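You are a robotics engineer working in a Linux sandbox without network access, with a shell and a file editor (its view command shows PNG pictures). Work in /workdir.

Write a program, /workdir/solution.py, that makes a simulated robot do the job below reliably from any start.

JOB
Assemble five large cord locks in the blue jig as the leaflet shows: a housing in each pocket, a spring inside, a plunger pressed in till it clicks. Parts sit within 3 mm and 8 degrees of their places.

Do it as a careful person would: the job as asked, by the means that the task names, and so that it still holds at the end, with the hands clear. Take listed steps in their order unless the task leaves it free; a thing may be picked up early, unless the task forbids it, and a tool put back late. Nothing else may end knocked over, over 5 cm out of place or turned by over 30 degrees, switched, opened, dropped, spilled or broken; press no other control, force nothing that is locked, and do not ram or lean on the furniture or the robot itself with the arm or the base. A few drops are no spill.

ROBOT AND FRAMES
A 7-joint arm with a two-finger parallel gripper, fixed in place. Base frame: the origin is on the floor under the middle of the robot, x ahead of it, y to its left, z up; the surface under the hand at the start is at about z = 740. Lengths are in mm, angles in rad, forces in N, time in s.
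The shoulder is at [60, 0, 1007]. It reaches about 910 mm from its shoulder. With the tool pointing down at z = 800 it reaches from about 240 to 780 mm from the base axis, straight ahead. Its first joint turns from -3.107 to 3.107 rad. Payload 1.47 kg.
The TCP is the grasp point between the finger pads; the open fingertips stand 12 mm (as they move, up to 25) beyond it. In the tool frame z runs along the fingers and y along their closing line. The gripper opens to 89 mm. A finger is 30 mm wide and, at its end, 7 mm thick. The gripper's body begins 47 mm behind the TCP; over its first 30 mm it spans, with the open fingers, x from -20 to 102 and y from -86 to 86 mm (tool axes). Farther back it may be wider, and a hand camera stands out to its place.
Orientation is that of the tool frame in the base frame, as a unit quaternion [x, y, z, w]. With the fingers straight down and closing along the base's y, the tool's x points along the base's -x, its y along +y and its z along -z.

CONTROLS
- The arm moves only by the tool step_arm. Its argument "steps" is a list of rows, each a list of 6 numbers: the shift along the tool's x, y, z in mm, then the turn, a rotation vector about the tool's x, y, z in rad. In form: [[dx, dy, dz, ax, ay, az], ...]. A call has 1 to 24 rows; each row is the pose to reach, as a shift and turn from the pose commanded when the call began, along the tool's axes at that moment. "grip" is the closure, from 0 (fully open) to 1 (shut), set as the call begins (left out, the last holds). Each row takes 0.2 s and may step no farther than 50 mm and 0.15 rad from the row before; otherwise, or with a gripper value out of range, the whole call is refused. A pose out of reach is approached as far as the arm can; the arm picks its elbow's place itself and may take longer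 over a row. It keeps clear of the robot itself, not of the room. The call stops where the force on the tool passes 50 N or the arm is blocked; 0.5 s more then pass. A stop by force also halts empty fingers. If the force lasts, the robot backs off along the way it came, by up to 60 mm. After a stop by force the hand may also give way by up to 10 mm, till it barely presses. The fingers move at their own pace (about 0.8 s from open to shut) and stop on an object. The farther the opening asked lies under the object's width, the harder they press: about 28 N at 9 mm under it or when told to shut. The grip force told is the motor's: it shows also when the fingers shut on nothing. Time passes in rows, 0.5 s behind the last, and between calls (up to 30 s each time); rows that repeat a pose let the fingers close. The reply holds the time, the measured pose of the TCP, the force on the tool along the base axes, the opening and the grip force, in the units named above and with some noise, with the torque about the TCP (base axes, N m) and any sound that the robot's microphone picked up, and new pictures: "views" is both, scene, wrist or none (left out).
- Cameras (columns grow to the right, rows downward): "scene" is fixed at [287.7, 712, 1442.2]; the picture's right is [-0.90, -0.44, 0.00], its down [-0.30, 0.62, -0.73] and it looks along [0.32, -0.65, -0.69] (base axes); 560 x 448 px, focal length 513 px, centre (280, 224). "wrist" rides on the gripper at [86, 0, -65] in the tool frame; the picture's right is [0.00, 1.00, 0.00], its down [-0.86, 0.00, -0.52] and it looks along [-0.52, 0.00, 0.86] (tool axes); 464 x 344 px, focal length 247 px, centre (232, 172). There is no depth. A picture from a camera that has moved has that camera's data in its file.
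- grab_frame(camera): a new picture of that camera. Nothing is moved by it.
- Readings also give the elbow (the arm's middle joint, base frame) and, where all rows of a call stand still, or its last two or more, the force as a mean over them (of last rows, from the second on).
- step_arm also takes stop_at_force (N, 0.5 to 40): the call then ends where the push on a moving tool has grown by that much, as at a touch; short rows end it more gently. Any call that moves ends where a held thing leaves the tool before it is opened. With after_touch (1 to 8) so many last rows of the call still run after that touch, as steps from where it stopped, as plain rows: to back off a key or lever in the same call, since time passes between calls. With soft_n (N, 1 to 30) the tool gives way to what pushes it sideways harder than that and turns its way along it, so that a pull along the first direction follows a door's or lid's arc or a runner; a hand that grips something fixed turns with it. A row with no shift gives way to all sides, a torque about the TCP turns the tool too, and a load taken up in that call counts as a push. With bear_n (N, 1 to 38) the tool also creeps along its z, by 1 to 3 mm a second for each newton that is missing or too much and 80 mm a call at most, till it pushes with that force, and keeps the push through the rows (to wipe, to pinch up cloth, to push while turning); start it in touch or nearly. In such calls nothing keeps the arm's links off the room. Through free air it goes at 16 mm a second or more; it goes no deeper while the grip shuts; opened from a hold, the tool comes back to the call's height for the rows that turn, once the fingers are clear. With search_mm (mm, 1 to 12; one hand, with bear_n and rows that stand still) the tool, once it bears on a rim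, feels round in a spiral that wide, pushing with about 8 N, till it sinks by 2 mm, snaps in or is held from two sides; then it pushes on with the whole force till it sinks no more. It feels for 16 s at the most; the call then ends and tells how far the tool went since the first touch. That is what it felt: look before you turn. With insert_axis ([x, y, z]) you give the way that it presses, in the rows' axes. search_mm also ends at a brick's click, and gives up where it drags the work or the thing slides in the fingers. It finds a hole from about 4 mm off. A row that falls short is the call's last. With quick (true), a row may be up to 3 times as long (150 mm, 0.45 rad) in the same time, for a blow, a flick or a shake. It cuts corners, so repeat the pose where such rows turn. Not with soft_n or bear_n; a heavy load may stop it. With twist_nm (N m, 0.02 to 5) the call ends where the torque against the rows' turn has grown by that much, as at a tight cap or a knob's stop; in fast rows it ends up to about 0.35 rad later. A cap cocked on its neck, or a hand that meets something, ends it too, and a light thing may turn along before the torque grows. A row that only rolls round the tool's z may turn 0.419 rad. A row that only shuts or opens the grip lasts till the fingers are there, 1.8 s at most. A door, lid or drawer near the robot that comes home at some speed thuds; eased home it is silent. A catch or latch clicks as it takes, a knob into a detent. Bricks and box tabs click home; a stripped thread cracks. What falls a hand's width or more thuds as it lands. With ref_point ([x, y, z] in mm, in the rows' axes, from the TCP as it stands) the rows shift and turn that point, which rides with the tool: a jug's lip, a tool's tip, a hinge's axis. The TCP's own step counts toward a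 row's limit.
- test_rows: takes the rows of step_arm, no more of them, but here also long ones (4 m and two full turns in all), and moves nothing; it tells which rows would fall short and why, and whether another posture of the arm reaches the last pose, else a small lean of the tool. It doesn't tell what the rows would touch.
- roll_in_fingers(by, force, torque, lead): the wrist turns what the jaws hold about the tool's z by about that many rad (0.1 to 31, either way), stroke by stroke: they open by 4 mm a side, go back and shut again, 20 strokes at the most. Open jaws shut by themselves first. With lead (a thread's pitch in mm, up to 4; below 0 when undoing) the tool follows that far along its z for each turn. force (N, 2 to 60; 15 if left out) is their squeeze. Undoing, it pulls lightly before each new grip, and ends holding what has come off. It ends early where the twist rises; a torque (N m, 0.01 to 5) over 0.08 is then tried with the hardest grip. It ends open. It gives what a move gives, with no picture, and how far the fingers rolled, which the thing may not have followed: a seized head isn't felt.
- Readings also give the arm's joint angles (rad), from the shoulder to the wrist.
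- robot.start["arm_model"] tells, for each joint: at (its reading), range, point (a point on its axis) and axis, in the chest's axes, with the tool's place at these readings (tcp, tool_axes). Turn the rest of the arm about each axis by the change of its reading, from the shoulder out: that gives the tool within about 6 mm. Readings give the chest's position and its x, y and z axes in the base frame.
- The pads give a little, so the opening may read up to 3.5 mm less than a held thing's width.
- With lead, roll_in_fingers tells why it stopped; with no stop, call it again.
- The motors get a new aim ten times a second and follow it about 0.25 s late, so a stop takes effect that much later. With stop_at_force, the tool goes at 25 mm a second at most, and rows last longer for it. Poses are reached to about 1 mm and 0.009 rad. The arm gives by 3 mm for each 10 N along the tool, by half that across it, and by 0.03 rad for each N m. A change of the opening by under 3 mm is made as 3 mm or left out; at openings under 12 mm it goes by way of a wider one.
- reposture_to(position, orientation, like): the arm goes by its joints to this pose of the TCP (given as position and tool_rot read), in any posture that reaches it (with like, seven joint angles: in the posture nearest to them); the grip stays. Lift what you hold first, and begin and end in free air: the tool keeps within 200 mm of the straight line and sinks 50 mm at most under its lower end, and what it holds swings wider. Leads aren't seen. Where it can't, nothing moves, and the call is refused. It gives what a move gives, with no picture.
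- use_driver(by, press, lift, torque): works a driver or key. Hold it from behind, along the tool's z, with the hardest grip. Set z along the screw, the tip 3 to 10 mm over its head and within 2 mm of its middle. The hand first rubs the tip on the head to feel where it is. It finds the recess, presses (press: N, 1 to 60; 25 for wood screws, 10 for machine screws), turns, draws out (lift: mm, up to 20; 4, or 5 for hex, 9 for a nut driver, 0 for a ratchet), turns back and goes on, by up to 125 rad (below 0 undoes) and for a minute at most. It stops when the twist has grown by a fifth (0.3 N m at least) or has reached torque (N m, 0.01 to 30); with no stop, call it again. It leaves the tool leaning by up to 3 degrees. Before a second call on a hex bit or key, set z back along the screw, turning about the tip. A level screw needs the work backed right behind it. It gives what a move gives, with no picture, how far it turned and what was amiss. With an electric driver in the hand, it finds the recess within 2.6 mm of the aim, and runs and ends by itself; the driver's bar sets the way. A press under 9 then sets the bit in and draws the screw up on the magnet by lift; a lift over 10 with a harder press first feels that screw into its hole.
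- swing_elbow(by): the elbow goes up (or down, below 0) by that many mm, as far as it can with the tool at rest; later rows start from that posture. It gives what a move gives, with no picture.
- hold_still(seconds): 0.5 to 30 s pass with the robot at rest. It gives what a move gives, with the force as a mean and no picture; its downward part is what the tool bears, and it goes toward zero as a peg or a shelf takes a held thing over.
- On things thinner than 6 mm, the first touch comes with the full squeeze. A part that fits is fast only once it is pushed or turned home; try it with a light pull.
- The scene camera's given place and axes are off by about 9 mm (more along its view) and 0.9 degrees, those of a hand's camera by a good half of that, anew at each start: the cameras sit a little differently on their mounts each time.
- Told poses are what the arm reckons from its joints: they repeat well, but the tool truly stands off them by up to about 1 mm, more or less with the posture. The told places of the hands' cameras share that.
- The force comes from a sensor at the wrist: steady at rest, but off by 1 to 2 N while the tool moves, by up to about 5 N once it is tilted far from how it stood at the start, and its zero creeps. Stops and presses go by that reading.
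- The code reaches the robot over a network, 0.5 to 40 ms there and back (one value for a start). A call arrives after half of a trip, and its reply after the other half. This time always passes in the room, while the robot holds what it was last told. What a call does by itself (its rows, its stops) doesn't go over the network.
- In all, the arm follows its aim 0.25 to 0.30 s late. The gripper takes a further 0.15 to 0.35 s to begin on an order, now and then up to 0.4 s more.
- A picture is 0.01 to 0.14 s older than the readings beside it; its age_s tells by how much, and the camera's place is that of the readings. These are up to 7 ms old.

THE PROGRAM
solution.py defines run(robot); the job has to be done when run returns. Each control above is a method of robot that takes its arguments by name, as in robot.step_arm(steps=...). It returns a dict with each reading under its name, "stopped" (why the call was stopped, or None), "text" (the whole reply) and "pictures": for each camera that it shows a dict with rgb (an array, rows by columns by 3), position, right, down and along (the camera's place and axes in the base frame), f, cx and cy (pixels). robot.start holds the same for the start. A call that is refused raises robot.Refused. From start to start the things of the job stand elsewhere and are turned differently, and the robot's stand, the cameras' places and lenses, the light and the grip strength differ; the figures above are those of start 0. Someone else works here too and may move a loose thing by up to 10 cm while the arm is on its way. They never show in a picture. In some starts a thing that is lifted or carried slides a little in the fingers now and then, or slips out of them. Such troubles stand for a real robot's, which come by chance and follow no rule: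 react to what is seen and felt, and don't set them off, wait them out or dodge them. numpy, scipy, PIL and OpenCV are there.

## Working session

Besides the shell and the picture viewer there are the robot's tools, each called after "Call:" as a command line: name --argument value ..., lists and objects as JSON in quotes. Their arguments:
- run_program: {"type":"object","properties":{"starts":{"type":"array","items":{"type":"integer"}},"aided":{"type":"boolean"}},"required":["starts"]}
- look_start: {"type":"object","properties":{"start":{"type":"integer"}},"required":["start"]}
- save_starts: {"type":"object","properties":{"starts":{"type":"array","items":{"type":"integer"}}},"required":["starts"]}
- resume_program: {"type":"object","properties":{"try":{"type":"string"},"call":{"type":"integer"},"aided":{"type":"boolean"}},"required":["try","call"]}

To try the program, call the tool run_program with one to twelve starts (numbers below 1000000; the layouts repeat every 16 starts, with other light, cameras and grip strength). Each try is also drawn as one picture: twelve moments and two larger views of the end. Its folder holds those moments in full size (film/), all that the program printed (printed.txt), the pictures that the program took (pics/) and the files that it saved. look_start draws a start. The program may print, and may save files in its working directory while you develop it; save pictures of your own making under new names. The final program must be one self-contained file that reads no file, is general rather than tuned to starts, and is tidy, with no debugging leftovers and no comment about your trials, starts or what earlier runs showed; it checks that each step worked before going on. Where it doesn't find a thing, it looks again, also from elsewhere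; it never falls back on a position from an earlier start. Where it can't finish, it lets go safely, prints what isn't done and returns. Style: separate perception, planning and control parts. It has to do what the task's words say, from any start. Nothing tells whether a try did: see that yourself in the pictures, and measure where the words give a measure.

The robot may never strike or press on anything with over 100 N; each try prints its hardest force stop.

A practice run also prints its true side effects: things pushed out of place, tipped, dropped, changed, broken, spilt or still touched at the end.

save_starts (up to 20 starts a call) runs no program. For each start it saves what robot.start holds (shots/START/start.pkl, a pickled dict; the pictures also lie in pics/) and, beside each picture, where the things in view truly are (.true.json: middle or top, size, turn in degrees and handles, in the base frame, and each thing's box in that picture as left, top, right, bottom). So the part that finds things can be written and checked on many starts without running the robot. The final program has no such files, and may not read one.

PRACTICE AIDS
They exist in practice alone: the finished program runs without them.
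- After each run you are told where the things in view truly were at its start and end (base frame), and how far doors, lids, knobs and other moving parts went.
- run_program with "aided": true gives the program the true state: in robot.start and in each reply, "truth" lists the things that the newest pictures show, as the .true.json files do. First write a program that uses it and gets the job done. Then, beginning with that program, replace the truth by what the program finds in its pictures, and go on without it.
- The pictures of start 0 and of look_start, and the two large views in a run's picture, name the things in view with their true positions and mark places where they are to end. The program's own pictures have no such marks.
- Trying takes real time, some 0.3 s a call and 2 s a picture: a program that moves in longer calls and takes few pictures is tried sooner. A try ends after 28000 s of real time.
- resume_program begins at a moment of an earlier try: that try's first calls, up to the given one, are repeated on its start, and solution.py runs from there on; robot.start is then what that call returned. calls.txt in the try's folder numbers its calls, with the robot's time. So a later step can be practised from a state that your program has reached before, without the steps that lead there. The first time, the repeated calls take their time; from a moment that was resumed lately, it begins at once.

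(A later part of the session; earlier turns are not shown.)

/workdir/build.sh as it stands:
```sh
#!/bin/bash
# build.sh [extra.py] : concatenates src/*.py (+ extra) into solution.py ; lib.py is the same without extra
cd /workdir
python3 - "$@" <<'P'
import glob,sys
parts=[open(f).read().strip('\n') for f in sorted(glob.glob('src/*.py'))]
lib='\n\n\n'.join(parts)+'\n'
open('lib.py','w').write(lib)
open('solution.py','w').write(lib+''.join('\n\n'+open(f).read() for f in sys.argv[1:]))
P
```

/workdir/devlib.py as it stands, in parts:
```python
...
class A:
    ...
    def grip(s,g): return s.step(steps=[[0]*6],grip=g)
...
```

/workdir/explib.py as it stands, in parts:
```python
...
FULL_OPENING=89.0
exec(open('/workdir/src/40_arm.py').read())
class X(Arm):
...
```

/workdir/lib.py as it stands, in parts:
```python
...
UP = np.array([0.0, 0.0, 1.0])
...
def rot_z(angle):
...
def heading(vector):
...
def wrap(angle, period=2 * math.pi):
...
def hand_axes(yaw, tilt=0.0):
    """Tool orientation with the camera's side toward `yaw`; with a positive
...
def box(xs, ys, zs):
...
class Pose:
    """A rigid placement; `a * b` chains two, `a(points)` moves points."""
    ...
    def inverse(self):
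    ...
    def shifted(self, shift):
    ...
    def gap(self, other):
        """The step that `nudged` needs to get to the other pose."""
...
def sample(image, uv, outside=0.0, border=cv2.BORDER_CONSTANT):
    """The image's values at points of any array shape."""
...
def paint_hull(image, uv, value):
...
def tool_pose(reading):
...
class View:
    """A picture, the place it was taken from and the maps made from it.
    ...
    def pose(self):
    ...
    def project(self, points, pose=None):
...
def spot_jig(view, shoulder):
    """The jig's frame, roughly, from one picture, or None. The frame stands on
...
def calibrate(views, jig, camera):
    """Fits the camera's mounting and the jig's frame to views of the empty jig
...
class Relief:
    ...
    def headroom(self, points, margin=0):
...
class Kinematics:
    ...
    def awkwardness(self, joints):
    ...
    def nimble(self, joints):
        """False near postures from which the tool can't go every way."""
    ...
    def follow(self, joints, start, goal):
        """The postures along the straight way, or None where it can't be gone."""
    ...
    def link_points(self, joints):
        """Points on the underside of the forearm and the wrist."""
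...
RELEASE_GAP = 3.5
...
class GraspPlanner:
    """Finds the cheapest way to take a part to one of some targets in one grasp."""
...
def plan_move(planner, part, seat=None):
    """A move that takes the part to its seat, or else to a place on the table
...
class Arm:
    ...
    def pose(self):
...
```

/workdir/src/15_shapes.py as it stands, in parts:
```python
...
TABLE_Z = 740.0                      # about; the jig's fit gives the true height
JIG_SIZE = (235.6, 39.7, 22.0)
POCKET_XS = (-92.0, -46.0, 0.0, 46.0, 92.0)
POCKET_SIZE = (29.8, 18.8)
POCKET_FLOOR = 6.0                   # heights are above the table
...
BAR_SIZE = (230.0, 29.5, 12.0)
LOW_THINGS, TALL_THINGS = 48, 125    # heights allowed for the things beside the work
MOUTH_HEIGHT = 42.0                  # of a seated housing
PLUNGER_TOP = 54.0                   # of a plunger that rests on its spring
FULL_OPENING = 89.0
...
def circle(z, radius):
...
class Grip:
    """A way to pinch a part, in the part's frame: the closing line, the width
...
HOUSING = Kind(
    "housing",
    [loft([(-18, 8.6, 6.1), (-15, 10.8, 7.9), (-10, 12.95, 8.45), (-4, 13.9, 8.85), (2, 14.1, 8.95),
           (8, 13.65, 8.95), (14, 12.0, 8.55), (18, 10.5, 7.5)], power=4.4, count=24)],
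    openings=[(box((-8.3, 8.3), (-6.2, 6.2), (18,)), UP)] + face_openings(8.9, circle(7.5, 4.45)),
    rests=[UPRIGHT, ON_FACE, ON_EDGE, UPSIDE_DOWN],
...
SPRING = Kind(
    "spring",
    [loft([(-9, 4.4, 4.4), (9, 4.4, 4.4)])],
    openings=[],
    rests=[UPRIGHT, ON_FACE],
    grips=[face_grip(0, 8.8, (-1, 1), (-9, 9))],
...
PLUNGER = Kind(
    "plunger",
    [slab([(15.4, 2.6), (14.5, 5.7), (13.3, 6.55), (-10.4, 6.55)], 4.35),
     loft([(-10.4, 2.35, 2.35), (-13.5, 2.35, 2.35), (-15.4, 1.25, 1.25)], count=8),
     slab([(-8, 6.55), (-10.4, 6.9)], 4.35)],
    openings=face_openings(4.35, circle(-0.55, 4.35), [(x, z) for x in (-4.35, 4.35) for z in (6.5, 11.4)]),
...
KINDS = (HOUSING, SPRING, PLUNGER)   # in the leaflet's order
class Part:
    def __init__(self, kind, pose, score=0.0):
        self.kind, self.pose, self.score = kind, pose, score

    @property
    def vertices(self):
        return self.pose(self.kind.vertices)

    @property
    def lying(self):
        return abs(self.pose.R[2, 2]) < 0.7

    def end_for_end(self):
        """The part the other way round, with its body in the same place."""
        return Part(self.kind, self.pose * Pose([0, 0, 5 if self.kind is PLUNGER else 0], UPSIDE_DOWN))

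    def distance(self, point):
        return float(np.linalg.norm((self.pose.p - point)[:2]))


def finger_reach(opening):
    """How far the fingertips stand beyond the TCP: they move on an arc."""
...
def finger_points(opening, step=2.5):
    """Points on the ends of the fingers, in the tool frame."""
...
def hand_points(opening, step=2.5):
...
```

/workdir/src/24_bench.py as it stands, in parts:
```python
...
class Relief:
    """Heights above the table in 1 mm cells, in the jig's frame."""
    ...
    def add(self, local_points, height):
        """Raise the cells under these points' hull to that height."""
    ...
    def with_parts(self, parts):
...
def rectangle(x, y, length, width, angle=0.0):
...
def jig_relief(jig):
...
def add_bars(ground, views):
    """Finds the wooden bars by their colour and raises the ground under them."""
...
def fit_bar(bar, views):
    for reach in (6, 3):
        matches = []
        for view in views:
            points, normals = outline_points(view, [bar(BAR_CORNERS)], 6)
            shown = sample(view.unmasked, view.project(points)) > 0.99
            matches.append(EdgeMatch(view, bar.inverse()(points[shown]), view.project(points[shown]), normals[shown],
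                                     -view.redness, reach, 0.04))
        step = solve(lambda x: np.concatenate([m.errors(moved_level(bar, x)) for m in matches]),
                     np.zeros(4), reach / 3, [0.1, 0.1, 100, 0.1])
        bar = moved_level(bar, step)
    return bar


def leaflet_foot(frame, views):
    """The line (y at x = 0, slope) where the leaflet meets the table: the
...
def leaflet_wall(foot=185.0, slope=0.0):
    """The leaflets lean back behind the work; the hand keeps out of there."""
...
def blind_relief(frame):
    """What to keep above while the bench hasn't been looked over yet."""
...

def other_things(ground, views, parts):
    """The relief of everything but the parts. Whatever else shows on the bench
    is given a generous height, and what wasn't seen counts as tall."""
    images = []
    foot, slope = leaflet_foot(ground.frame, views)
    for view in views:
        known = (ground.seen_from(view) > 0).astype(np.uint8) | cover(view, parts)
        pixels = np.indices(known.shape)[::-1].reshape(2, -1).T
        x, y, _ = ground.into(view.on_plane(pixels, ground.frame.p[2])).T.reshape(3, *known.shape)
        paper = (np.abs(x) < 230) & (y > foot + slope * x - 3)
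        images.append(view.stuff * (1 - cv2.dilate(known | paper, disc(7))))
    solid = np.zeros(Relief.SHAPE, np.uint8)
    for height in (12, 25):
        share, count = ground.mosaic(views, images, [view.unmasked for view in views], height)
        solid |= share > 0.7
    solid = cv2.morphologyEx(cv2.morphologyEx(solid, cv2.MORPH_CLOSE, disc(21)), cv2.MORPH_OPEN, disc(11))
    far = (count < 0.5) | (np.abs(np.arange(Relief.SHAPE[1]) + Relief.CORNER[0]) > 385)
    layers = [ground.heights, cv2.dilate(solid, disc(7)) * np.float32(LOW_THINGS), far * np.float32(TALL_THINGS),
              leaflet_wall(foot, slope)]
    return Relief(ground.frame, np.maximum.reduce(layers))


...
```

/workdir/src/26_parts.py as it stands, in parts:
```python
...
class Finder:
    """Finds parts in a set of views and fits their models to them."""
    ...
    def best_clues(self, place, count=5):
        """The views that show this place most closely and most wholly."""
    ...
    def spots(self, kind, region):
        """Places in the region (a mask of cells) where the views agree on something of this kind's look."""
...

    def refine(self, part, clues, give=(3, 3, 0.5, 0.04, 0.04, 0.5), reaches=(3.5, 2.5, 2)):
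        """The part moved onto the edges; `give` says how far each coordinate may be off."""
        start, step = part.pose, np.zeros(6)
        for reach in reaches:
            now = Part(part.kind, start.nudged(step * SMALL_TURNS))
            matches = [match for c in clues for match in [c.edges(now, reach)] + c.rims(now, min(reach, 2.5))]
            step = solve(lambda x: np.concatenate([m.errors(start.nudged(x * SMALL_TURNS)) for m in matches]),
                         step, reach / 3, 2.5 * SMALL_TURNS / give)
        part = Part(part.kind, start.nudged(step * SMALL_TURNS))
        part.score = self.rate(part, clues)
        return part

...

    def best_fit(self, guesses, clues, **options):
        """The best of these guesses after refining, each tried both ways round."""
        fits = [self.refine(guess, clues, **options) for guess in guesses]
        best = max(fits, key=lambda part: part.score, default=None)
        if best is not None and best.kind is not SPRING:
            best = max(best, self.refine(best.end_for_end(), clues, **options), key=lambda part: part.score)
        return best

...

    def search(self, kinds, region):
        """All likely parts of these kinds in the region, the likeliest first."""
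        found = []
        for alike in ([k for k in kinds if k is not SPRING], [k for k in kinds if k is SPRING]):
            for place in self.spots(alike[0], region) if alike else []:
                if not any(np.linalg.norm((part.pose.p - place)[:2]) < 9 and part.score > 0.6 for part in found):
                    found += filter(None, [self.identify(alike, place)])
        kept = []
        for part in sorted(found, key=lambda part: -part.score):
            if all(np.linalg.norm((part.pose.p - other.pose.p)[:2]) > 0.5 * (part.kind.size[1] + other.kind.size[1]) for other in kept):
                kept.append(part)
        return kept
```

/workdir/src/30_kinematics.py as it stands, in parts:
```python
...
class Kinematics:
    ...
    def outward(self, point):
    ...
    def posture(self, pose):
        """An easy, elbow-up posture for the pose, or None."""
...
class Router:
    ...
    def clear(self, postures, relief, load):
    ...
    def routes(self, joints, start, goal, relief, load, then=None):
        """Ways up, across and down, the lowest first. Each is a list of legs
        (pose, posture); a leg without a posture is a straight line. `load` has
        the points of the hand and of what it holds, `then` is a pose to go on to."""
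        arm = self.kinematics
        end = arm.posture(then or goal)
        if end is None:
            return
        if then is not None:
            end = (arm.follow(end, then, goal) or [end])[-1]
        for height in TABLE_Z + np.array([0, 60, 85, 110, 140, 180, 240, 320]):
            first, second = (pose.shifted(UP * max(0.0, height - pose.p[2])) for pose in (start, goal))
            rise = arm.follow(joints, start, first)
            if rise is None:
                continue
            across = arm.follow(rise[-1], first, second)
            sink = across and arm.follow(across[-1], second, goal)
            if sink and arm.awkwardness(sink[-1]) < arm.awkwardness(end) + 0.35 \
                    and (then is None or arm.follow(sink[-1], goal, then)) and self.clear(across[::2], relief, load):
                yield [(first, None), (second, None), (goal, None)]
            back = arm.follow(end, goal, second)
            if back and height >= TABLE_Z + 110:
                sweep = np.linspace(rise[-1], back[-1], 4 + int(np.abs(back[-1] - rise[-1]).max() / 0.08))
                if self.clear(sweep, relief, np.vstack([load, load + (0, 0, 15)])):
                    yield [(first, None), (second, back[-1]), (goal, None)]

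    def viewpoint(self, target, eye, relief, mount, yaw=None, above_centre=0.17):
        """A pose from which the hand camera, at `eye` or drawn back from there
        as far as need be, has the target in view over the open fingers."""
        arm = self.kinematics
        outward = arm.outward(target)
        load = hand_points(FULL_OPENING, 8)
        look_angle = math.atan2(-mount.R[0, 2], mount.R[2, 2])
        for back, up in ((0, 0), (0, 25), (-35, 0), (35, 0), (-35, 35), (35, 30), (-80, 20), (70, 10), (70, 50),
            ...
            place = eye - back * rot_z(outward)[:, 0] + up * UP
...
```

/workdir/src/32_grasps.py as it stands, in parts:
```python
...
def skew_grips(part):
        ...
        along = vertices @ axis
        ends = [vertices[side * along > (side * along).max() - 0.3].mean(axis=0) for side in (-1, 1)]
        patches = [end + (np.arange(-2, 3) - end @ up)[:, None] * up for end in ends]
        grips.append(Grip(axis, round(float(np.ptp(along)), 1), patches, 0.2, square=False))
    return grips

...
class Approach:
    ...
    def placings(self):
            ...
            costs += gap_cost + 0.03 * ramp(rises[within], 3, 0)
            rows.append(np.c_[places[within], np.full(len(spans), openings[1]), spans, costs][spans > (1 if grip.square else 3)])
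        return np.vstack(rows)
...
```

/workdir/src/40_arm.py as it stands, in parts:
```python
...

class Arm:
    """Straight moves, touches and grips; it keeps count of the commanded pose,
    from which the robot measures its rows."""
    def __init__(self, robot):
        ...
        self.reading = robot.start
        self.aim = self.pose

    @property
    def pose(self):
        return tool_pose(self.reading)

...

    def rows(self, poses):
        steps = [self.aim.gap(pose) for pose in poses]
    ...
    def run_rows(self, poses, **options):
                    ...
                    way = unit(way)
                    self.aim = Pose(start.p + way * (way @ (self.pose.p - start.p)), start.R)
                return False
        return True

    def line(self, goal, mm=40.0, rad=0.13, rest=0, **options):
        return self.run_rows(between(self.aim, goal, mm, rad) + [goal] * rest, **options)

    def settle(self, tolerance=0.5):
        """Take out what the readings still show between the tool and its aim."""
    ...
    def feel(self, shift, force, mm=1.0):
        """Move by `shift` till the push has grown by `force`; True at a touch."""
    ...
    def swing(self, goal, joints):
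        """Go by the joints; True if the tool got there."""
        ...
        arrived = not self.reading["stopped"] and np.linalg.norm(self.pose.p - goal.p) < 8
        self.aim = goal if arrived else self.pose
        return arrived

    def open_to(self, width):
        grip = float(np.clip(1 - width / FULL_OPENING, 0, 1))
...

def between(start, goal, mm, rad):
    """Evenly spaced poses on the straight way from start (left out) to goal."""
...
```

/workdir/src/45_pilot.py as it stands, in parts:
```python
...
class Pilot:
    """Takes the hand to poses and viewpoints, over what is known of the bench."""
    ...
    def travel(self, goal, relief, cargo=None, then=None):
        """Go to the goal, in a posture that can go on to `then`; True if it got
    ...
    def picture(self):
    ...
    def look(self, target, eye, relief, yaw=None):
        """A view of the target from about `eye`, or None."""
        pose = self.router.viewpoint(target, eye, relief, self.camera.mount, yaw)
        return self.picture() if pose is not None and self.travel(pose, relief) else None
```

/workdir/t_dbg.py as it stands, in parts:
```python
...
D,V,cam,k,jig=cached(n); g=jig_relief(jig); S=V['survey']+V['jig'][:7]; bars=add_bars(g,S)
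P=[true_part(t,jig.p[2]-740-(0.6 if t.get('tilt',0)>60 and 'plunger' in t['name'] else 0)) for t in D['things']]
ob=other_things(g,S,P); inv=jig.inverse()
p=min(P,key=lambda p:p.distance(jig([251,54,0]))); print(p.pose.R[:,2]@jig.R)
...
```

```bash
cd /workdir && python3 - <<'E'
s=open('src/32_grasps.py').read()
s=s.replace('''        ends = [vertices[side * along > (side * along).max() - 0.3].mean(axis=0) for side in (-1, 1)]
        patches = [end + (np.arange(-2, 3) - end @ up)[:, None] * up for end in ends]
        grips.append(Grip(axis, round(float(np.ptp(along)), 1), patches, 0.2, square=False))
''','''        ends = [vertices[side * along > (side * along).max() - 0.5] for side in (-1, 1)]
        patches = [end.mean(axis=0) + np.linspace(-0.5, 0.5, 8)[:, None] * np.ptp(end @ up) * up for end in ends]
        grips.append(Grip(axis, round(float(np.ptp(along)), 1), patches, 0.4 * bool(angle), square=False))
''')
s=s.replace("[spans > (1 if grip.square else 3)])","[spans > (1 if grip.square else 2.5)])")
s=s.replace('''            if joints is not None and arm.nimble(joints) and self.relief.headroom(arm.link_points(joints), 8) > 10 \\
                    and arm.follow(joints, pose, pose.shifted(40 * UP)):
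                cost = 0.3 * arm.awkwardness(joints)''','''            if joints is not None and self.relief.headroom(arm.link_points(joints), 8) > 10 \\
                    and arm.follow(joints, pose, pose.shifted(50 * UP)):
                cost = 0.3 * arm.awkwardness(joints) + (0 if arm.nimble(joints) else 1.5)''')
open('src/32_grasps.py','w').write(s)
E
./build.sh; export OMP_NUM_THREADS=1 OPENBLAS_NUM_THREADS=1; (timeout 570 python3 t_plan.py 1 4 5 6 > v/o1.txt 2>&1 &  timeout 570 python3 t_plan.py 9 11 14 15 > v/o2.txt 2>&1; wait); cat v/o1.txt v/o2.txt | grep -E 'layout|NONE|gap[12]|SKEW|direct.*cost[1-9]\.[3-9]|cost[2-9]| [2-9][0-9]+s|Error|line'
```

```text
layout 1
  p [-109   41    4] r707 STAGE on its face SKEW30.8 gap5.0 tilt  10 yaw   -3 -> tilt  10 yaw  -45 tip[-8. -1.  0.] drop0.0 cost1.97 4s
layout 4
  s [-48 135   4] r767 STAGE on its face sq8.8 gap5.0 tilt  45 yaw   -6 -> tilt  45 yaw   -0 tip[0. 8. 4.] drop0.0 cost4.32 8s
  s [ -10 -200    4] r450 STAGE upright sq8.8 gap5.0 tilt  60 yaw   -0 -> tilt -30 yaw    0 tip[ -0. -10.  -0.] drop0.0 cost2.06 2s
  p [185 186   4] r767 STAGE on its face SKEW30.8 gap5.0 tilt  45 yaw   -3 -> tilt  45 yaw    0 tip[10.  7.  0.] drop0.0 cost2.73 4s
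  p [-150  164    4] r835 direct sq13.7 gap5.0 tilt  45 yaw   29 -> tilt -45 yaw  166 tip[-0.  8.  1.] drop1.9 cost1.87 5s
layout 5
  p [23 41  4] r629 STAGE on its face SKEW26.5 gap5.0 tilt  -0 yaw   13 -> tilt  -0 yaw   -0 tip[-5. -4.  7.] drop0.0 cost1.56 3s
layout 6
  s [-38 112   4] r653 STAGE on its face sq8.8 gap5.0 tilt   0 yaw  -28 -> tilt   0 yaw    0 tip[  0.  -2. -12.] drop0.0 cost2.93 6s
  s [-10 -90   4] r449 STAGE upright sq8.8 gap5.0 tilt  60 yaw    0 -> tilt -30 yaw    0 tip[ -0. -10.  -0.] drop0.0 cost2.11 1s
  p [ 16 167   4] r700 STAGE on its face sq13.7 gap2.5 tilt  30 yaw  -68 -> tilt  30 yaw   88 tip[ 0.  6. 26.] drop0.0 cost2.68 4s
layout 9
  p [251  54   4] r720 STAGE on its face SKEW26.5 gap5.0 tilt  10 yaw  -45 -> tilt  10 yaw    0 tip[-0. -1.  1.] drop0.0 cost2.17 4s
layout 11
  p [-157  131    4] r797 STAGE on its face SKEW30.8 gap5.0 tilt  30 yaw  -18 -> tilt  30 yaw  -90 tip[-12.   4.  -0.] drop0.0 cost2.36 3s
layout 14
  p [-1  0 21] r556 STAGE on its edge sq8.7 gap5.0 tilt -30 yaw  -49 -> tilt  60 yaw   94 tip[-8. -0. 10.] drop0.0 cost2.11 3s
  p [-18 176   4] r722 STAGE on its face sq13.7 gap1.3 tilt  30 yaw   71 -> tilt  30 yaw  -44 tip[ 0.  4. 26.] drop0.0 cost3.22 6s
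layout 15
  p [103 103   4] r733 STAGE on its face SKEW30.8 gap5.0 tilt  10 yaw   -0 -> tilt  10 yaw  -45 tip[-8. -1.  0.] drop0.0 cost1.96 3s
  p [197  74   4] r714 STAGE on its face SKEW26.5 gap5.0 tilt  10 yaw  -49 -> tilt  10 yaw    0 tip[ 4. -1.  6.] drop0.0 cost1.79 4s
```

```bash
cd /workdir && cut -c1-420 runs/008_start0/printed.txt | head -50; ls runs; cut -c1-200 runs/009_start0/printed.txt | head -20
```

```text
top [640.4, 181.3, 818.4] F [0.0, 0.1, 0.8] op 0.0 23.2 ['stopped in row 10: touch']
press [642.2, 181.5, 817.8] F [-2.4, 0.3, 14.3] op 0.0 21.5 
press [642.5, 181.8, 817.7] F [-4.1, -0.4, 18.0] op 0.0 21.9 
press [642.9, 182.0, 817.7] F [-5.5, -0.7, 21.5] op 0.0 22.0 
press [643.7, 182.0, 816.8] F [-5.9, -0.8, 25.2] op 0.0 21.9 ['heard: snap']
press [644.2, 181.9, 816.7] F [-6.7, -0.6, 27.2] op 0.0 21.9 
press [645.2, 182.0, 816.9] F [-6.7, -0.2, 31.1] op 0.0 22.3 
press [646.2, 182.1, 817.1] F [-5.8, -0.6, 34.5] op 0.0 21.9 
press [647.6, 182.1, 817.4] F [-4.9, -0.3, 36.7] op 0.0 22.1 
top [640.1, 181.1, 817.1] F [0.0, 0.1, 2.0] op 0.0 21.9 ['stopped in row 3: touch']
   truth pressed [('hou', [640.0, 180.0, 764.0], 90.0, 0, [746.0, 782.0]), ('plu', [640.0, 180.0, 778.0], 90.0, 0, [762.0, 793.0])]
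top [640.4, 227.2, 818.5] F [0.0, 0.3, 1.0] op 0.0 22.6 ['stopped in row 10: touch']
bear [642.7, 228.0, 817.6] F [-4.4, -0.6, 20.0] op 0.0 22.0 ['mean force: [-4.34, -0.49, 17.95]']
dict_keys(['stopped', 'text', 'time_s', 'position', 'tool_rot', 'force', 'mean force', 'torque', 'opening', 'grasp_force', 'joint angles', 'elbow', "joints allow a turn about the tool's z of", 'chest position', 'chest axes', 'truth', 'pictures'])
bear [645.6, 227.8, 817.2] F [-3.5, -0.6, 29.8] op 0.0 21.7 ['mean force: [-5.29, -0.61, 28.68]', 'heard: snap']
dict_keys(['stopped', 'text', 'time_s', 'position', 'tool_rot', 'force', 'mean force', 'torque', 'opening', 'grasp_force', 'joint angles', 'elbow', "joints allow a turn about the tool's z of", 'chest position', 'chest axes', 'heard', 'truth', 'pictures'])
top [639.6, 226.8, 817.2] F [-0.4, 0.4, 1.8] op 0.0 22.2 ['stopped in row 2: touch']
   truth pressed [('hou', [640.0, 226.0, 764.0], 90.0, 0, [746.0, 782.0]), ('plu', [640.0, 226.0, 778.0], 90.0, 0, [762.0, 793.0])]
002_start0
003_start0
004_start0
005_start0
006_start0
007_start0
008_start0
009_start0
009_start9
010_start0
010_start11
010_start4
010_start9
011_start1
011_start10
011_start12
011_start13
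011_start14
011_start2
011_start3
011_start5
011_start6
011_start7
011_start8
011_start9
012_start15
jig [640.11 180.02 740.71] 0.87 [ 89.41   1.32 -65.58] 1.0
15 things
no view close {'thing': {'name': 'large plunger', 'centre': [544.0, -53.0, 745.0], 'size': [14.0, 9.0, 31.0], 'yaw': -98.0, 'tilt': 90, 'foot_top_z': [740.0, 749.0]}}
no view close {'thing': {'name': 'large plunger', 'centre': [544.0, -53.0, 745.0], 'size': [14.0, 9.0, 31.0], 'yaw': -98.0, 'tilt': 90, 'foot_top_z': [740.0, 749.0]}}
no view close {'thing': {'name': 'large housing', 'centre': [470.0, -10.0, 758.0], 'size': [29.0, 18.0, 36.0], 'yaw': 133.0, 'tilt': 0, 'foot_top_z': [740.0, 776.0]}}
no view close {'thing': {'name': 'large plunger', 'centre': [553.0, 212.0, 745.0], 'size': [14.0, 9.0, 31.0], 'yaw': -154.0, 'tilt': 90, 'foot_top_z': [740.0, 749.0]}}
time 203.2
```

```bash
cd /workdir && cat > src/28_world.py <<'E'
# ======================================================================
# Perception: what is known of the bench
# ======================================================================

LIKELY = {HOUSING: 0.5, SPRING: 0.18, PLUNGER: 0.45}    # scores from which a fit counts as a part
SURE = {HOUSING: 0.7, SPRING: 0.3, PLUNGER: 0.7}
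FLIGHT_LEVEL = 40                                        # above any loose part, wherever it may have got to


class Bench:
    """The jig, the things around it, the loose parts and the parts in their seats."""

    def __init__(self, jig, views):
        self.jig, self.ground = jig, jig_relief(jig)
        self.bars = add_bars(self.ground, views)
        self.loose, self.seated = [], {}
        self.take_stock(views, 275)

    def take_stock(self, views, half_width):
        """Find all loose parts and obstacles anew, from views of the whole bench."""
        foot, slope = leaflet_foot(self.jig, views)
        self.field = np.zeros(Relief.SHAPE, np.float32)
        corners = [(x, y) for x in (-half_width, half_width) for y in (-320, foot + slope * x - 3)]
        paint_hull(self.field, corners - Relief.CORNER, 1)
        self.loose = []
        self.notice(views, self.jig.p, 600)
        sure = [part for part in self.parts() if part.score > SURE[part.kind]]
        self.obstacles = other_things(self.ground, views, sure, leaflet_wall(foot, slope), (foot, slope))
        for bar, x in itertools.product(self.bars, POCKET_XS):
            self.obstacles.add(self.ground.into(bar(rectangle(x, 0, 4, 4))), PEG_HEIGHT)

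    def parts(self, without=None):
        return [part for part in self.loose + list(self.seated.values()) if part is not without]

    def seat(self, kind, pocket):
        return self.jig * Pose([POCKET_XS[pocket], 0, kind.seat])

    def on_jig(self, part):
        return bool(np.all(np.abs(self.ground.into(part.pose.p)[:2]) < np.array(JIG_SIZE[:2]) / 2))

    def relief(self, without=None):
        return self.obstacles.with_parts(self.parts(without))

    def airspace(self):
        """The relief to keep above on the way from place to place."""
        return Relief(self.jig, np.maximum(self.relief().heights, FLIGHT_LEVEL))

    def forget(self, place, radius):
        self.loose = [part for part in self.loose if part.distance(place) > radius]

    def notice(self, views, place, radius, least=LIKELY):
        """Add the parts that the views show near this place and that weren't known."""
        region = np.zeros(Relief.SHAPE, np.float32)
        cv2.circle(region, tuple(int(v) for v in self.ground.into(place)[:2] - Relief.CORNER), radius, 1, -1)
        wanted = [kind for kind in KINDS if any((kind, pocket) not in self.seated for pocket in POCKETS)]
        found = Finder(views, self.ground, self.parts()).search(wanted, region * self.field)
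        found = [part for part in found if part.score > least[part.kind]
                 and all(other.distance(part.pose.p) > 8 for other in self.parts())]
        self.loose += found
        return found

    def confirm(self, part, views, turned=True):
        """Fit a known part to new views. Returns it, or None and forgets it if it is gone.
        With `turned` it may have been turned or shifted a little since it was last seen."""
        finder = Finder(views, self.ground, self.parts(part))
        fit = finder.refine(part, finder.clues, reaches=(5, 3, 2))
        if turned:
            fit = finder.improve(fit, finder.clues)
            if fit.score < SURE[part.kind]:
                fit = max(filter(None, [fit, finder.identify([part.kind], part.pose.p)]), key=lambda p: p.score)
        if fit.score < 0.75 * LIKELY[part.kind]:
            self.loose.remove(part)
            return None
        part.pose, part.score = fit.pose, fit.score
        return part

    def shows_seated(self, view, kind, pocket):
        """Whether a view from above shows a part of this kind in its seat."""
        seat = self.seat(kind, pocket)
        if kind is SPRING:
            coils = seat(box(np.linspace(-4, 4, 9), np.linspace(-3, 3, 7), (9,)))
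            brightness = np.percentile(sample(view.value, view.project(coils)), 85)
            print("   spring brightness", round(brightness, 2))
            return brightness > 0.35
        known = [part for (_, other), part in self.seated.items() if other != pocket]
        finder = Finder([view], self.ground, self.loose + known)
        if kind is PLUNGER:
            head = seat(box(np.linspace(-5, 5, 9), np.linspace(-3, 3, 7), (14,)))
            values = sample(view.value, view.project(head))
            print("   plunger head", np.percentile(values, [5, 50, 95]).round(2))
            return True
        fit = finder.refine(Part(kind, seat), finder.clues)
        print("   housing fit", seat.gap(fit.pose).round(2), round(fit.score, 2), np.round(fit.detail, 2))
        return fit.score > LIKELY[kind] and fit.distance(seat.p) < 2
E
cat > src/50_handling.py <<'E'
# ======================================================================
# Control: picking, placing and pressing
# ======================================================================

TOUCH = 3.5                          # the force that counts as a touch
PROBES = [(0, 0), (0, 1.4), (0, -1.4), (2, 0), (-2, 0), (0, 2.8), (0, -2.8)]    # tries around a seat, in the jig's axes


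class Handler:
    """The steps of handling one part. Each raises Trouble if it doesn't work."""

    def __init__(self, pilot, bench):
        self.pilot, self.arm, self.bench = pilot, pilot.arm, bench

    def go(self, goal, cargo=None, then=None):
        if not self.pilot.travel(goal, self.bench.airspace(), cargo, then):
            raise Trouble("no way there")

    def above(self, pose, points, height):
        """The pose raised till these points of the tool frame are that high over all that is near."""
        lack = height - self.bench.relief().headroom(pose(points), 10)
        return pose.shifted(UP * max(lack, 0.0))

    def hover(self, move):
        """Go over the part with the fingers set for it; returns the view from there."""
        self.arm.open_to(move.opening)
        self.go(self.above(move.pick, finger_points(move.opening), 14), then=move.pick)
        return self.pilot.picture()

    def pick(self, move):
        arm, goal = self.arm, move.pick
        top = Pose([*goal.p[:2], arm.aim.p[2]], goal.R)
        arm.line(top)
        arm.settle()
        if arm.feel(goal.p - top.p, TOUCH, mm=2.0):
            short = arm.pose.p[2] - goal.p[2]
            log("pick touch", short)
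            if short > 2.5:
                arm.line(top)
                raise Blocked("the fingers met something on the way down")
            arm.line(goal.shifted(UP * (short + 0.7)))
        arm.settle()
        taken_at = arm.pose
        width = arm.grip()
        log("grip", width, "miss", goal.gap(taken_at))
        fits = -4 < width - move.grip.width < 1.5 if move.grip.square else width > 5
        if not fits:
            arm.open_to(move.opening)
            arm.line(top)
            raise Blocked(f"the fingers closed to {width:.1f} mm")
        self.bench.loose.remove(move.source)
        move.hold = move.part.pose.inverse() * taken_at
        arm.line(top, mm=15.0)

    def carry(self, move):
        """Bring the held part over its target."""
        cargo = move.hold.inverse()(move.part.kind.vertices)
        load = np.vstack([cargo, finger_points(move.opening)])
        over = self.above(move.place, load, 10)
        if move.target.exact:
            self.go(over.shifted(-30 * self.bench.jig.R[:, 1]), cargo, then=move.place)
            view = self.pilot.picture()
            keep("hand", self.arm.reading, move)
            self.arm.line(over)
        else:
            self.go(over, cargo, then=move.place)

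    def lower(self, move):
        """Let the part down till it touches; in a seat, try around it till it goes in."""
        arm, goal = self.arm, move.place
        entry = -self.bench.relief().headroom((goal * move.hold.inverse())(move.part.kind.vertices), 3)
        height, nudge = max(entry, 0) + 4, np.zeros(3)
        for probe in PROBES[1:] if move.target.exact else PROBES[:1]:
            arm.line(goal.shifted(nudge + UP * height), mm=10.0)
            arm.settle()
            free = arm.mean_force()
            touched = arm.feel(-UP * (height + 3), TOUCH + 1)
            short, push = arm.pose.p[2] - goal.p[2], arm.mean_force() - free
            log("lower", touched, "short", short, "push", push, "at", self.bench.jig.R.T @ (arm.pose.p - goal.p))
            if short < 2.5 or not move.target.exact:
                return
            aside = np.linalg.norm(push[:2])
            nudge = nudge + 0.9 * np.r_[push[:2], 0] / aside if aside > max(0.8, 0.35 * push[2]) \
                else self.bench.jig.R @ (*probe, 0)
        arm.line(goal.shifted(UP * (height + 6)), mm=10.0)
        raise Trouble("it doesn't go in")

    def let_go(self, move):
        """Open a little and rise straight up."""
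        arm = self.arm
        arm.open_to(arm.held + 2 * RELEASE_GAP + 1)
        arm.line(arm.aim.shifted(UP * 12), mm=6.0)
        arm.line(arm.aim.shifted(UP * 25))

    def put_back(self, move):
        cargo = move.hold.inverse()(move.part.kind.vertices)
        self.go(self.above(move.pick, np.vstack([cargo, finger_points(move.opening)]), 10), cargo, then=move.pick)
        self.arm.feel(move.pick.p - self.arm.aim.p, TOUCH, mm=1.5)
        self.let_go(move)

    def press(self, pocket):
        """Push the plunger down with the shut fingertips; True if it clicked."""
        arm, jig = self.arm, self.bench.jig
        top = Pose(jig([POCKET_XS[pocket], 0, PLUNGER_TOP + finger_reach(0)]), hand_axes(heading(jig.R[:, 1])))
        arm.open_to(0)
        self.go(top.shifted(UP * 14), then=top)
        arm.settle()
        free = arm.mean_force()
        touched = arm.feel(-UP * 19, TOUCH)
        log("press touch", touched, arm.pose.p - top.p)
        clicked = False
        if touched and arm.pose.p[2] < top.p[2] + 8:
            start = arm.pose
            for _ in range(16):
                push, drift = arm.force - free, arm.pose.p - start.p
                if clicked or push[2] > 34 or drift[2] < -6:
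                    break
                aside = np.clip(0.2 * push - 0.8 * drift, -1.5, 1.5) * (1, 1, 0)
                arm.shove(aside - UP * (3.5 if push[2] < 15 else 1.8))
                clicked = "snap" in arm.sounds or "click" in arm.sounds
                log("   push", arm.force - free, arm.pose.p - start.p, arm.sounds)
            arm.shove(start.p - arm.aim.p, rows=3)
        arm.line(top.shifted(UP * 25), mm=12.0)
        return clicked
E
cat > src/60_job.py <<'E'
# ======================================================================
# The job
# ======================================================================

JIG_LOOKS = [((0, -40, 220), 0), ((-60, 50, 170), 0), ((-70, -30, 180), 0.8), ((20, -40, 190), 1.6),
             ((60, 50, 170), 0), ((70, -30, 180), -0.8), ((-20, -40, 190), -1.6)]    # eye in the jig's frame, turn


class Job:
    def __init__(self, robot):
        self.robot, self.pilot = robot, Pilot(robot)
        self.arm, self.kinematics = self.pilot.arm, self.pilot.kinematics
        self.bench = self.handler = None
        self.clicked, self.barred = set(), []
        self.surveys_left = 4

    # ---- looking ----

    def find_jig(self):
        """The jig's rough frame from the scene camera, or else from looks around."""
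        shoulder = self.kinematics.shoulder
        jig = spot_jig(View(self.robot.start), shoulder)
        for bearing in (0.0, -0.8, 0.8, -1.5, 1.5):
            if jig is not None:
                break
            pose = Pose(shoulder + rot_z(bearing) @ (330, 0, 130), hand_axes(bearing, 0.9))
            joints = self.kinematics.posture(pose)
            if joints is not None and self.arm.swing(pose, joints):
                jig = spot_jig(View(self.robot.grab_frame(camera="scene")), shoulder) \
                    or spot_jig(self.pilot.picture(), shoulder)
        if jig is None:
            raise Trouble("the jig wasn't found")
        return jig

    def measure_jig(self, jig):
        """The jig's exact frame and the views that gave it; calibrates the hand camera."""
        for _ in range(3):
            relief, away = blind_relief(jig), heading(jig.R[:, 1])
            views = [self.pilot.look(jig([0, 0, JIG_SIZE[2]]), jig(eye), relief, away - turn) for eye, turn in JIG_LOOKS]
            views = list(filter(None, views))
            if len(views) > 3:
                jig, agreement = calibrate(views, jig, self.pilot.camera)
                log("jig", jig.p, agreement, self.pilot.camera.mount.p)
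                if agreement > 0.7:
                    return jig, views
        raise Trouble("the jig couldn't be measured")

    def sweep(self, jig, relief, shift=(0, 0, 0)):
        """Views of the whole bench, row by row."""
        places = [np.add((x, y, 0), shift) for row, y in enumerate((120, -5, -130))
                  for x in (225, 75, -75, -225)[::1 - 2 * (row % 2)]]
        views = [self.pilot.look(jig(place - (0, 20, 0)), jig(place + (0, 0, 250)), relief) for place in places]
        return list(filter(None, views))

    def search_bench(self):
        """Look over the whole bench again, from other places than before."""
        self.surveys_left -= 1
        shift = rot_z(2.1 * self.surveys_left) @ (35, 0, 0)
        self.bench.take_stock(self.sweep(self.bench.jig, self.bench.airspace(), shift), 350)
        self.barred = []

    def look_at(self, place, offset):
        """A view of the place from that offset: outward, to the left and up."""
        eye = place + rot_z(self.kinematics.outward(place)) @ offset
        return self.pilot.look(place, eye, self.bench.airspace())

    def search_near(self, place, radius=125):
        """Find anew all parts around a place."""
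        place = np.r_[place[:2], self.bench.jig.p[2]]
        views = list(filter(None, [self.look_at(place, offset) for offset in ((-35, -65, 230), (50, 0, 230), (-35, 65, 230))]))
        if views:
            self.bench.forget(place, radius)
            found = self.bench.notice(views, place, radius + 10)
            log("near", [(p.kind.name, p.pose.p, p.score) for p in found])

    def inspect(self, part):
        """Close views of a loose part, with its pose brought up to date from them."""
        place, views = part.pose.p, []
        for side in (35, -55):
            views += filter(None, [self.look_at(place, (25, side, 155))])
            if views and self.bench.confirm(part, views) is None:
                raise Missing(place)
            if views and part.score > SURE[part.kind]:
                break
        if views:
            self.bench.notice(views, place, 70, SURE)
        return views

    def is_seated(self, kind, pocket):
        """Look straight down at a seat, and note whether the part is in it."""
        seat = self.bench.seat(kind, pocket)
        view = self.look_at(seat.p, (0, 0, 150))
        keep("seat", self.arm.reading, (kind.name, pocket))
        if view is not None and self.bench.shows_seated(view, kind, pocket):
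            self.bench.seated[kind, pocket] = Part(kind, seat, 1.0)
        return (kind, pocket) in self.bench.seated

    # ---- handling ----

    def shift_part(self, part, pocket=None):
        """Move a part to its seat at that pocket, or to a better place on the table.
        False if there is no way to take it."""
        bench, handler = self.bench, self.handler
        views = self.inspect(part)
        planner = GraspPlanner(self.kinematics, bench.relief(without=part), self.barred)
        move = plan_move(planner, part, None if pocket is None else bench.seat(part.kind, pocket))
        log(part.kind.name, pocket, part.pose.p, part.score, describe(move, self.kinematics))
        if move is None:
            return False
        move.source, relabel = part, part.pose.inverse() * move.part.pose
        try:
            views.append(handler.hover(move))
            keep("hover", self.arm.reading, move)
            if bench.confirm(part, views, turned=False) is None:
                raise Missing(move.part.pose.p)
            log("refit", move.part.pose.gap(part.pose * relabel), part.score)
            move.part = Part(part.kind, part.pose * relabel)
            handler.pick(move)
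        except Blocked:
            self.barred.append(move.pick)
            raise
        try:
            handler.carry(move)
            handler.lower(move)
        except Trouble:
            if self.arm.held:
                handler.put_back(move)
            raise
        handler.let_go(move)
        if not move.target.exact:
            bench.loose.append(Part(part.kind, move.target.pose, part.score))
        elif not self.is_seated(part.kind, pocket):
            raise Trouble(f"no {part.kind.name} shows in pocket {pocket + 1}")
        return True

    def try_parts(self, parts, pocket=None):
        """Move the first of these parts that can be taken, and look around after
        any trouble. False if there was nothing to try."""
        for part in sorted(parts, key=lambda p: (p.score < SURE[p.kind], p.distance(self.arm.pose.p))):
            try:
                if part not in self.bench.loose or not self.shift_part(part, pocket):
                    continue
            except Trouble as trouble:
                print(f"{part.kind.name}: {trouble}; looking again")
                self.arm.open_to(30)
                self.search_near(trouble.place if isinstance(trouble, Missing) else self.arm.pose.p)
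            return True
        return False

    def fill(self, kind, pocket):
        """Get a part of this kind into its seat."""
        bench = self.bench
        for _ in range(14):
            if (kind, pocket) in bench.seated:
                return
            own = [part for part in bench.loose if part.kind is kind]
            near = [part for part in bench.loose if any(0 < part.distance(other.pose.p) < 60 for other in own)]
            if not (self.try_parts([part for part in bench.loose if bench.on_jig(part) and part.kind is not kind])
                    or self.try_parts(own, pocket) or self.try_parts(near)):
                if not self.surveys_left:
                    return
                self.search_bench()

    def assemble(self):
        jig, views = self.measure_jig(self.find_jig())
        self.arm.open_to(30)
        self.bench = Bench(jig, views + self.sweep(jig, blind_relief(jig)))
        log("stock", [(p.kind.name[0], round(p.score, 2)) for p in self.bench.loose])
        self.handler = Handler(self.pilot, self.bench)
        for before, kind in zip((None,) + KINDS, KINDS):
            for pocket in POCKETS:
                if before is None or (before, pocket) in self.bench.seated:
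                    self.fill(kind, pocket)
                if kind is PLUNGER and (kind, pocket) in self.bench.seated:
                    if any(self.handler.press(pocket) for _ in range(2)):
                        self.clicked.add(pocket)

    def withdraw(self):
        """Let go of whatever is still held, gently, and take the hand clear."""
        arm = self.arm
        if arm.held:
            arm.feel(UP * (TABLE_Z - arm.aim.p[2]), TOUCH, mm=2.0)
            arm.open_to(arm.held + 2 * RELEASE_GAP)
        arm.line(arm.aim.shifted(UP * max(0.0, TABLE_Z + 200 - arm.aim.p[2])))

    def report(self):
        seated = self.bench.seated if self.bench else {}
        for pocket in POCKETS:
            lacking = [f"no {kind.name}" for kind in KINDS if (kind, pocket) not in seated]
            if pocket not in self.clicked:
                print(f"Not done: pocket {pocket + 1} has {', '.join(lacking) or 'a plunger that did not click'}.")
        print(f"{len(self.clicked)} of {len(POCKETS)} cord locks are assembled.")


def run(robot):
    job = Job(robot)
    try:
        job.assemble()
    except (Trouble, robot.Refused) as trouble:
        print(f"Stopped: {trouble}.")
    job.withdraw()
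    job.report()
E
python3 - <<'E'
s=open('src/15_shapes.py').read()
s=s.replace("POCKET_SIZE = ","POCKETS = range(len(POCKET_XS))\nPOCKET_SIZE = ").replace("LOW_THINGS, TALL","PEG_HEIGHT = 18.0\nLOW_THINGS, TALL")
open('src/15_shapes.py','w').write(s)

s=open('src/24_bench.py').read()
s=s.replace("def other_things(ground, views, parts):","def other_things(ground, views, parts, foot, slope):").replace("    foot, slope = leaflet_foot(ground.frame, views)\n    for view","    for view")
open('src/24_bench.py','w').write(s)
s=open('src/28_world.py').read()
s=s.replace("sure, leaflet_wall(foot, slope), (foot, slope))","sure, foot, slope)")
open('src/28_world.py','w').write(s)
for f in ('t_plan.py','t_obs.py','t_dbg.py'):
    s=open(f).read().replace("other_things(g,S,P)","other_things(g,S,P,*leaflet_foot(jig,S))"); open(f,'w').write(s)

s=open('src/26_parts.py').read()
a=s.index('    def best_fit('); b=s.index('    def search(')
s=s[:a]+'''    def improve(self, fit, clues):
        """The fit, or a better one with the part the other way round or leaning."""
        if fit.kind is not SPRING:
            twin = self.refine(fit.end_for_end(), clues)
            fit = twin if twin.score > fit.score + (0.1 if twin.pose.R[2, 2] < -0.5 else 0.0) else fit
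        if self.ground.headroom(fit.vertices, 6) < -1 and fit.score < 0.9:
            leaning = self.refine(fit, clues, give=(3, 3, 2, 0.4, 0.4, 0.5), reaches=(4, 3, 2.5, 2))
            fit = leaning if leaning.score > fit.score + 0.12 else fit
        return fit

    def identify(self, kinds, place, radius=12):
        """The part of one of these kinds that best explains the views near the place, or None."""
        clues = self.best_clues(place)
        guesses = self.guesses(kinds, place, clues[:4], radius) if clues else []
        fits = [self.refine(guess, clues) for guess in guesses[:4] if guess.score > max(0, 0.7 * guesses[0].score)]
        return self.improve(max(fits, key=lambda part: part.score), clues) if fits else None

'''+s[b:]
s=s.replace("give=(3, 3, 0.5, 0.04, 0.04, 0.5)","give=(3, 3, 0.3, 0.01, 0.01, 0.5)")
s=s.replace("            for place in self.spots(alike[0], region) if alike else []:","            for place in self.spots(alike[0], region) if alike else ():")
open('src/26_parts.py','w').write(s)

s=open('src/40_arm.py').read()
s=s.replace('''class Arm:
''','''class Trouble(Exception):
    """A step didn't work."""


class Blocked(Trouble):
    """A grasp didn't work, and isn't to be tried the same way again."""


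class Missing(Trouble):
    """A part isn't where it was thought to be."""

    def __init__(self, place):
        super().__init__("it is gone from its place")
        self.place = place


class Arm:
''')
s=s.replace('''        self.aim = self.pose

    @property
    def pose''','''        self.aim = self.pose
        self.held = None             # the width of what the fingers hold

    @property
    def pose''')
s=s.replace('''    def rows(self, poses):''','''    @property
    def sounds(self):
        return str(self.reading.get("heard", ""))

    def check_hold(self):
        if self.held and self.opening < 4:
            self.held = None
            raise Trouble("it slipped out of the fingers")

    def rows(self, poses):''')
s=s.replace('''                    self.aim = Pose(start.p + way * (way @ (self.pose.p - start.p)), start.R)
                return False
''','''                    self.aim = Pose(start.p + way * (way @ (self.pose.p - start.p)), start.R)
                log("stop", self.reading["stopped"], miss) if "touch" not in str(self.reading["stopped"]) else None
                self.check_hold()
                return False
            self.check_hold()
''')
s=s.replace('''        self.aim = goal if arrived else self.pose
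        return arrived
''','''        self.aim = goal if arrived else self.pose
        self.check_hold()
        return arrived
''')
a=s.index('    def open_to('); b=s.index('def between(')
s=s[:a]+'''    def shove(self, shift, rows=2):
        """Shift the aim against something that holds the tool back."""
        poses = [self.aim.shifted(shift * (k + 1) / rows) for k in range(rows)]
        self.reading = self.robot.step_arm(steps=self.rows(poses))
        self.aim = self.pose if self.reading["stopped"] else poses[-1]

    def open_to(self, width):
        self.held = None
        self.reading = self.robot.step_arm(steps=[[0] * 6], grip=float(np.clip(1 - width / FULL_OPENING, 0, 1)))

    def grip(self):
        """Shut the fingers; returns the width that they stop at."""
        self.open_to(0)
        self.held = self.opening if self.opening > 4 else None
        return self.opening

    def mean_force(self):
        self.reading = self.robot.hold_still(seconds=0.5)
        self.check_hold()
        return np.array(self.reading.get("mean force", self.force))


'''+s[b:]
open('src/40_arm.py','w').write(s)
s=open('src/30_kinematics.py').read()
s=s.replace("np.array([0, 60, 85, 110, 140, 180, 240, 320])","np.array([0, 75, 90, 105, 120, 140, 180, 240, 320])")
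s=s.replace("def viewpoint(self, target, eye, relief, mount, yaw=None, above_centre=0.17):","def viewpoint(self, target, eye, relief, mount, load, yaw=None, above_centre=0.17):").replace("        load = hand_points(FULL_OPENING, 8)\n","").replace("has the target in view over the open fingers","has the target in view beyond the fingers")
open('src/30_kinematics.py','w').write(s)
s=open('src/45_pilot.py').read()
s=s.replace("self.router.viewpoint(target, eye, relief, self.camera.mount, yaw)","self.router.viewpoint(target, eye, relief, self.camera.mount, hand_points(self.arm.opening, 8), yaw)")
open('src/45_pilot.py','w').write(s)
E
cat > x_log.py <<'E'
import pickle,time,traceback,os
np.set_printoptions(suppress=True,linewidth=200,precision=2)
KEPT=[]; JOB=[]
def fmt(a):
    if isinstance(a,np.ndarray): return str(a.round(2).tolist()).replace(', ',',')
    if isinstance(a,(float,np.floating)): return f'{a:.2f}'
    if isinstance(a,(list,tuple)): return '('+' '.join(fmt(b) for b in a)+')'
    return str(a)
def log(*a):
    with open('log.txt','a') as f: f.write(f"{JOB[0].arm.reading['time_s']:6.0f} "+' '.join(fmt(b) for b in a)+'\n')
_print=print
def print(*a):
    log(*a)
    if not str(a[0]).startswith('  '): _print(*a)
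def pp(P): return (P.p,P.R)
def keep(tag,reading,what):
    r=dict(reading); r['tag']=tag
    if isinstance(what,Move): 
        r['what']=dict(kind=what.part.kind.name,part=pp(what.part.pose),hold=pp(what.hold),target=pp(what.target.pose),drop=what.drop)
        if r.get('truth'):
            P=what.part.pose if tag=='hover' else tool_pose(r)*what.hold.inverse()
            T=[t for t in r['truth'] if t['name']=='large '+what.part.kind.name]
            if T:
                t=min(T,key=lambda t:np.linalg.norm(t['centre']-P.p)); log('   truth',tag,t['centre']-P.p,'tilt',t.get('tilt'),'yaw',t.get('yaw'))
    else: r['what']=what
    r['mount']=pp(JOB[0].pilot.camera.mount); r['jig']=pp(JOB[0].bench.jig); KEPT.append(r)
def describe(m,k):
    if m is None: return 'NONE'
    d=lambda P:f"t{math.degrees(math.asin(P.R[2,0])):.0f} y{math.degrees(wrap(heading(np.cross(UP,P.R[:,1]))-k.outward(P.p))):.0f}"
    return f"{'SEAT' if m.target.exact else 'STAGE'} {'sq' if m.grip.square else 'SKEW'}{m.grip.width} gap{(m.opening-m.grip.width)/2:.1f} {d(m.pick)} -> {d(m.place)} tip{fmt(m.hold([0,0,24]).round())} drop{m.drop:.1f} cost{m.cost:.2f}"
_init=Job.__init__
def init(self,robot): _init(self,robot); JOB.append(self)
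Job.__init__=init
_run=run
def run(robot):
    t0=time.time(); c0=time.process_time()
    try: _run(robot)
    except Exception: _print(traceback.format_exc()[-900:])
    pickle.dump(KEPT,open('kept.pkl','wb')); _print(f"sim {JOB[0].arm.reading['time_s']:.0f}s real {time.time()-t0:.0f}s cpu {time.process_time()-c0:.0f}s")
E
./build.sh x_log.py; python3 -c "import solution"
```

```text
(no output)
```

Call:
run_program --starts '[0]' --aided true

```text
start 0: the program ran to its end; ended at 3617 s after 2549 calls; force stops 0; side effects: none; picture: runs/013_start0/film.png
truly, at the start (base frame, mm): large housing middle [492.0, 71.0, 758.0], turned 52.0 degrees; large spring middle [754.0, 102.0, 749.0], turned 151.0 degrees; large housing middle [484.0, 295.0, 758.0], turned 137.0 degrees; large spring middle [638.0, 375.0, 749.0], turned 58.0 degrees; large housing middle [588.0, 309.0, 758.0], turned 100.0 degrees; large housing middle [703.0, 27.0, 758.0], turned -2.0 degrees; large spring middle [764.0, 246.0, 749.0], turned 167.0 degrees; large housing middle [470.0, -10.0, 758.0], turned 133.0 degrees; large spring middle [551.0, 52.0, 749.0], turned -86.0 degrees; large plunger middle [575.0, 383.0, 745.0], turned -145.0 degrees; large plunger middle [544.0, -53.0, 745.0], turned -98.0 degrees; large plunger middle [690.0, 128.0, 745.0], turned 165.0 degrees; large plunger middle [553.0, 212.0, 745.0], turned -154.0 degrees; large plunger middle [530.0, 148.0, 745.0], turned -91.0 degrees; press nest middle [560.0, -180.0, 753.0], turned -90.0 degrees; press nest middle [550.0, -120.0, 753.0], turned -90.0 degrees
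truly, at the end (base frame, mm): large housing middle [640.0, 88.0, 764.0], turned 90.0 degrees; large housing middle [641.0, 272.0, 764.0], turned -90.0 degrees; large housing middle [640.0, 226.0, 764.0], turned 90.0 degrees; large spring middle [712.0, -19.0, 749.0], turned 68.0 degrees; large housing middle [703.0, 27.0, 758.0], turned -1.0 degrees; large housing middle [460.0, 199.0, 758.0], turned -154.0 degrees; large plunger middle [575.0, 383.0, 745.0], turned -145.0 degrees; large plunger middle [544.0, -53.0, 745.0], turned -98.0 degrees; large plunger middle [640.0, 88.0, 778.0], turned 88.0 degrees; large plunger middle [640.0, 226.0, 778.0], turned 90.0 degrees; large plunger middle [641.0, 272.0, 778.0], turned 90.0 degrees; plunger holder middle [790.0, 135.0, 746.0], turned -90.0 degrees; spring peg bar middle [730.0, 225.0, 749.0], turned -90.0 degrees; stop collar middle [690.0, -120.0, 750.0], turned -90.0 degrees; press nest middle [550.0, -120.0, 753.0], turned -90.0 degrees; press nest middle [620.0, -145.0, 753.0], turned -90.0 degrees
housing: no housing shows in pocket 2; looking again
housing: no housing shows in pocket 2; looking again
housing: no housing shows in pocket 3; looking again
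housing: no housing shows in pocket 3; looking again
housing: no housing shows in pocket 3; looking again
housing: it doesn't go in; looking again
housing: it doesn't go in; looking again
housing: it doesn't go in; looking again
housing: it doesn't go in; looking again
housing: it doesn't go in; looking again
housing: it doesn't go in; looking again
housing: it doesn't go in; looking again
housing: it doesn't go in; looking again
housing: it doesn't go in; looking again
housing: it doesn't go in; looking again
housing: it doesn't go in; looking again
housing: no housing shows in pocket 4; looking again
housing: it doesn't go in; looking again
housing: it doesn't go in; looking again
housing: it doesn't go in; looking again
housing: it doesn't go in; looking again
housing: it doesn't go in; looking again
housing: it doesn't go in; looking again
housing: it doesn't go in; looking again
housing: it doesn't go in; looking again
housing: it doesn't go in; looking again
housing: it doesn't go in; looking again
housing: it doesn't go in; looking again
housing: it doesn't go in; looking again
housing: it doesn't go in; looking again
housing: no housing shows in pocket 5; looking again
housing: it doesn't go in; looking again
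housing: it doesn't go in; looking again
housing: it doesn't go in; looking again
housing: it doesn't go in; looking again
housing: no housing shows in pocket 5; looking again
housing: it doesn't go in; looking again
housing: it doesn't go in; looking again
spring: it is gone from its place; looking again
Not done: pocket 3 has no housing, no spring, no plunger.
Not done: pocket 4 has no housing, no spring, no plunger.
3 of 5 cord locks are assembled.
sim 3617s real 4164s cpu 323s
```

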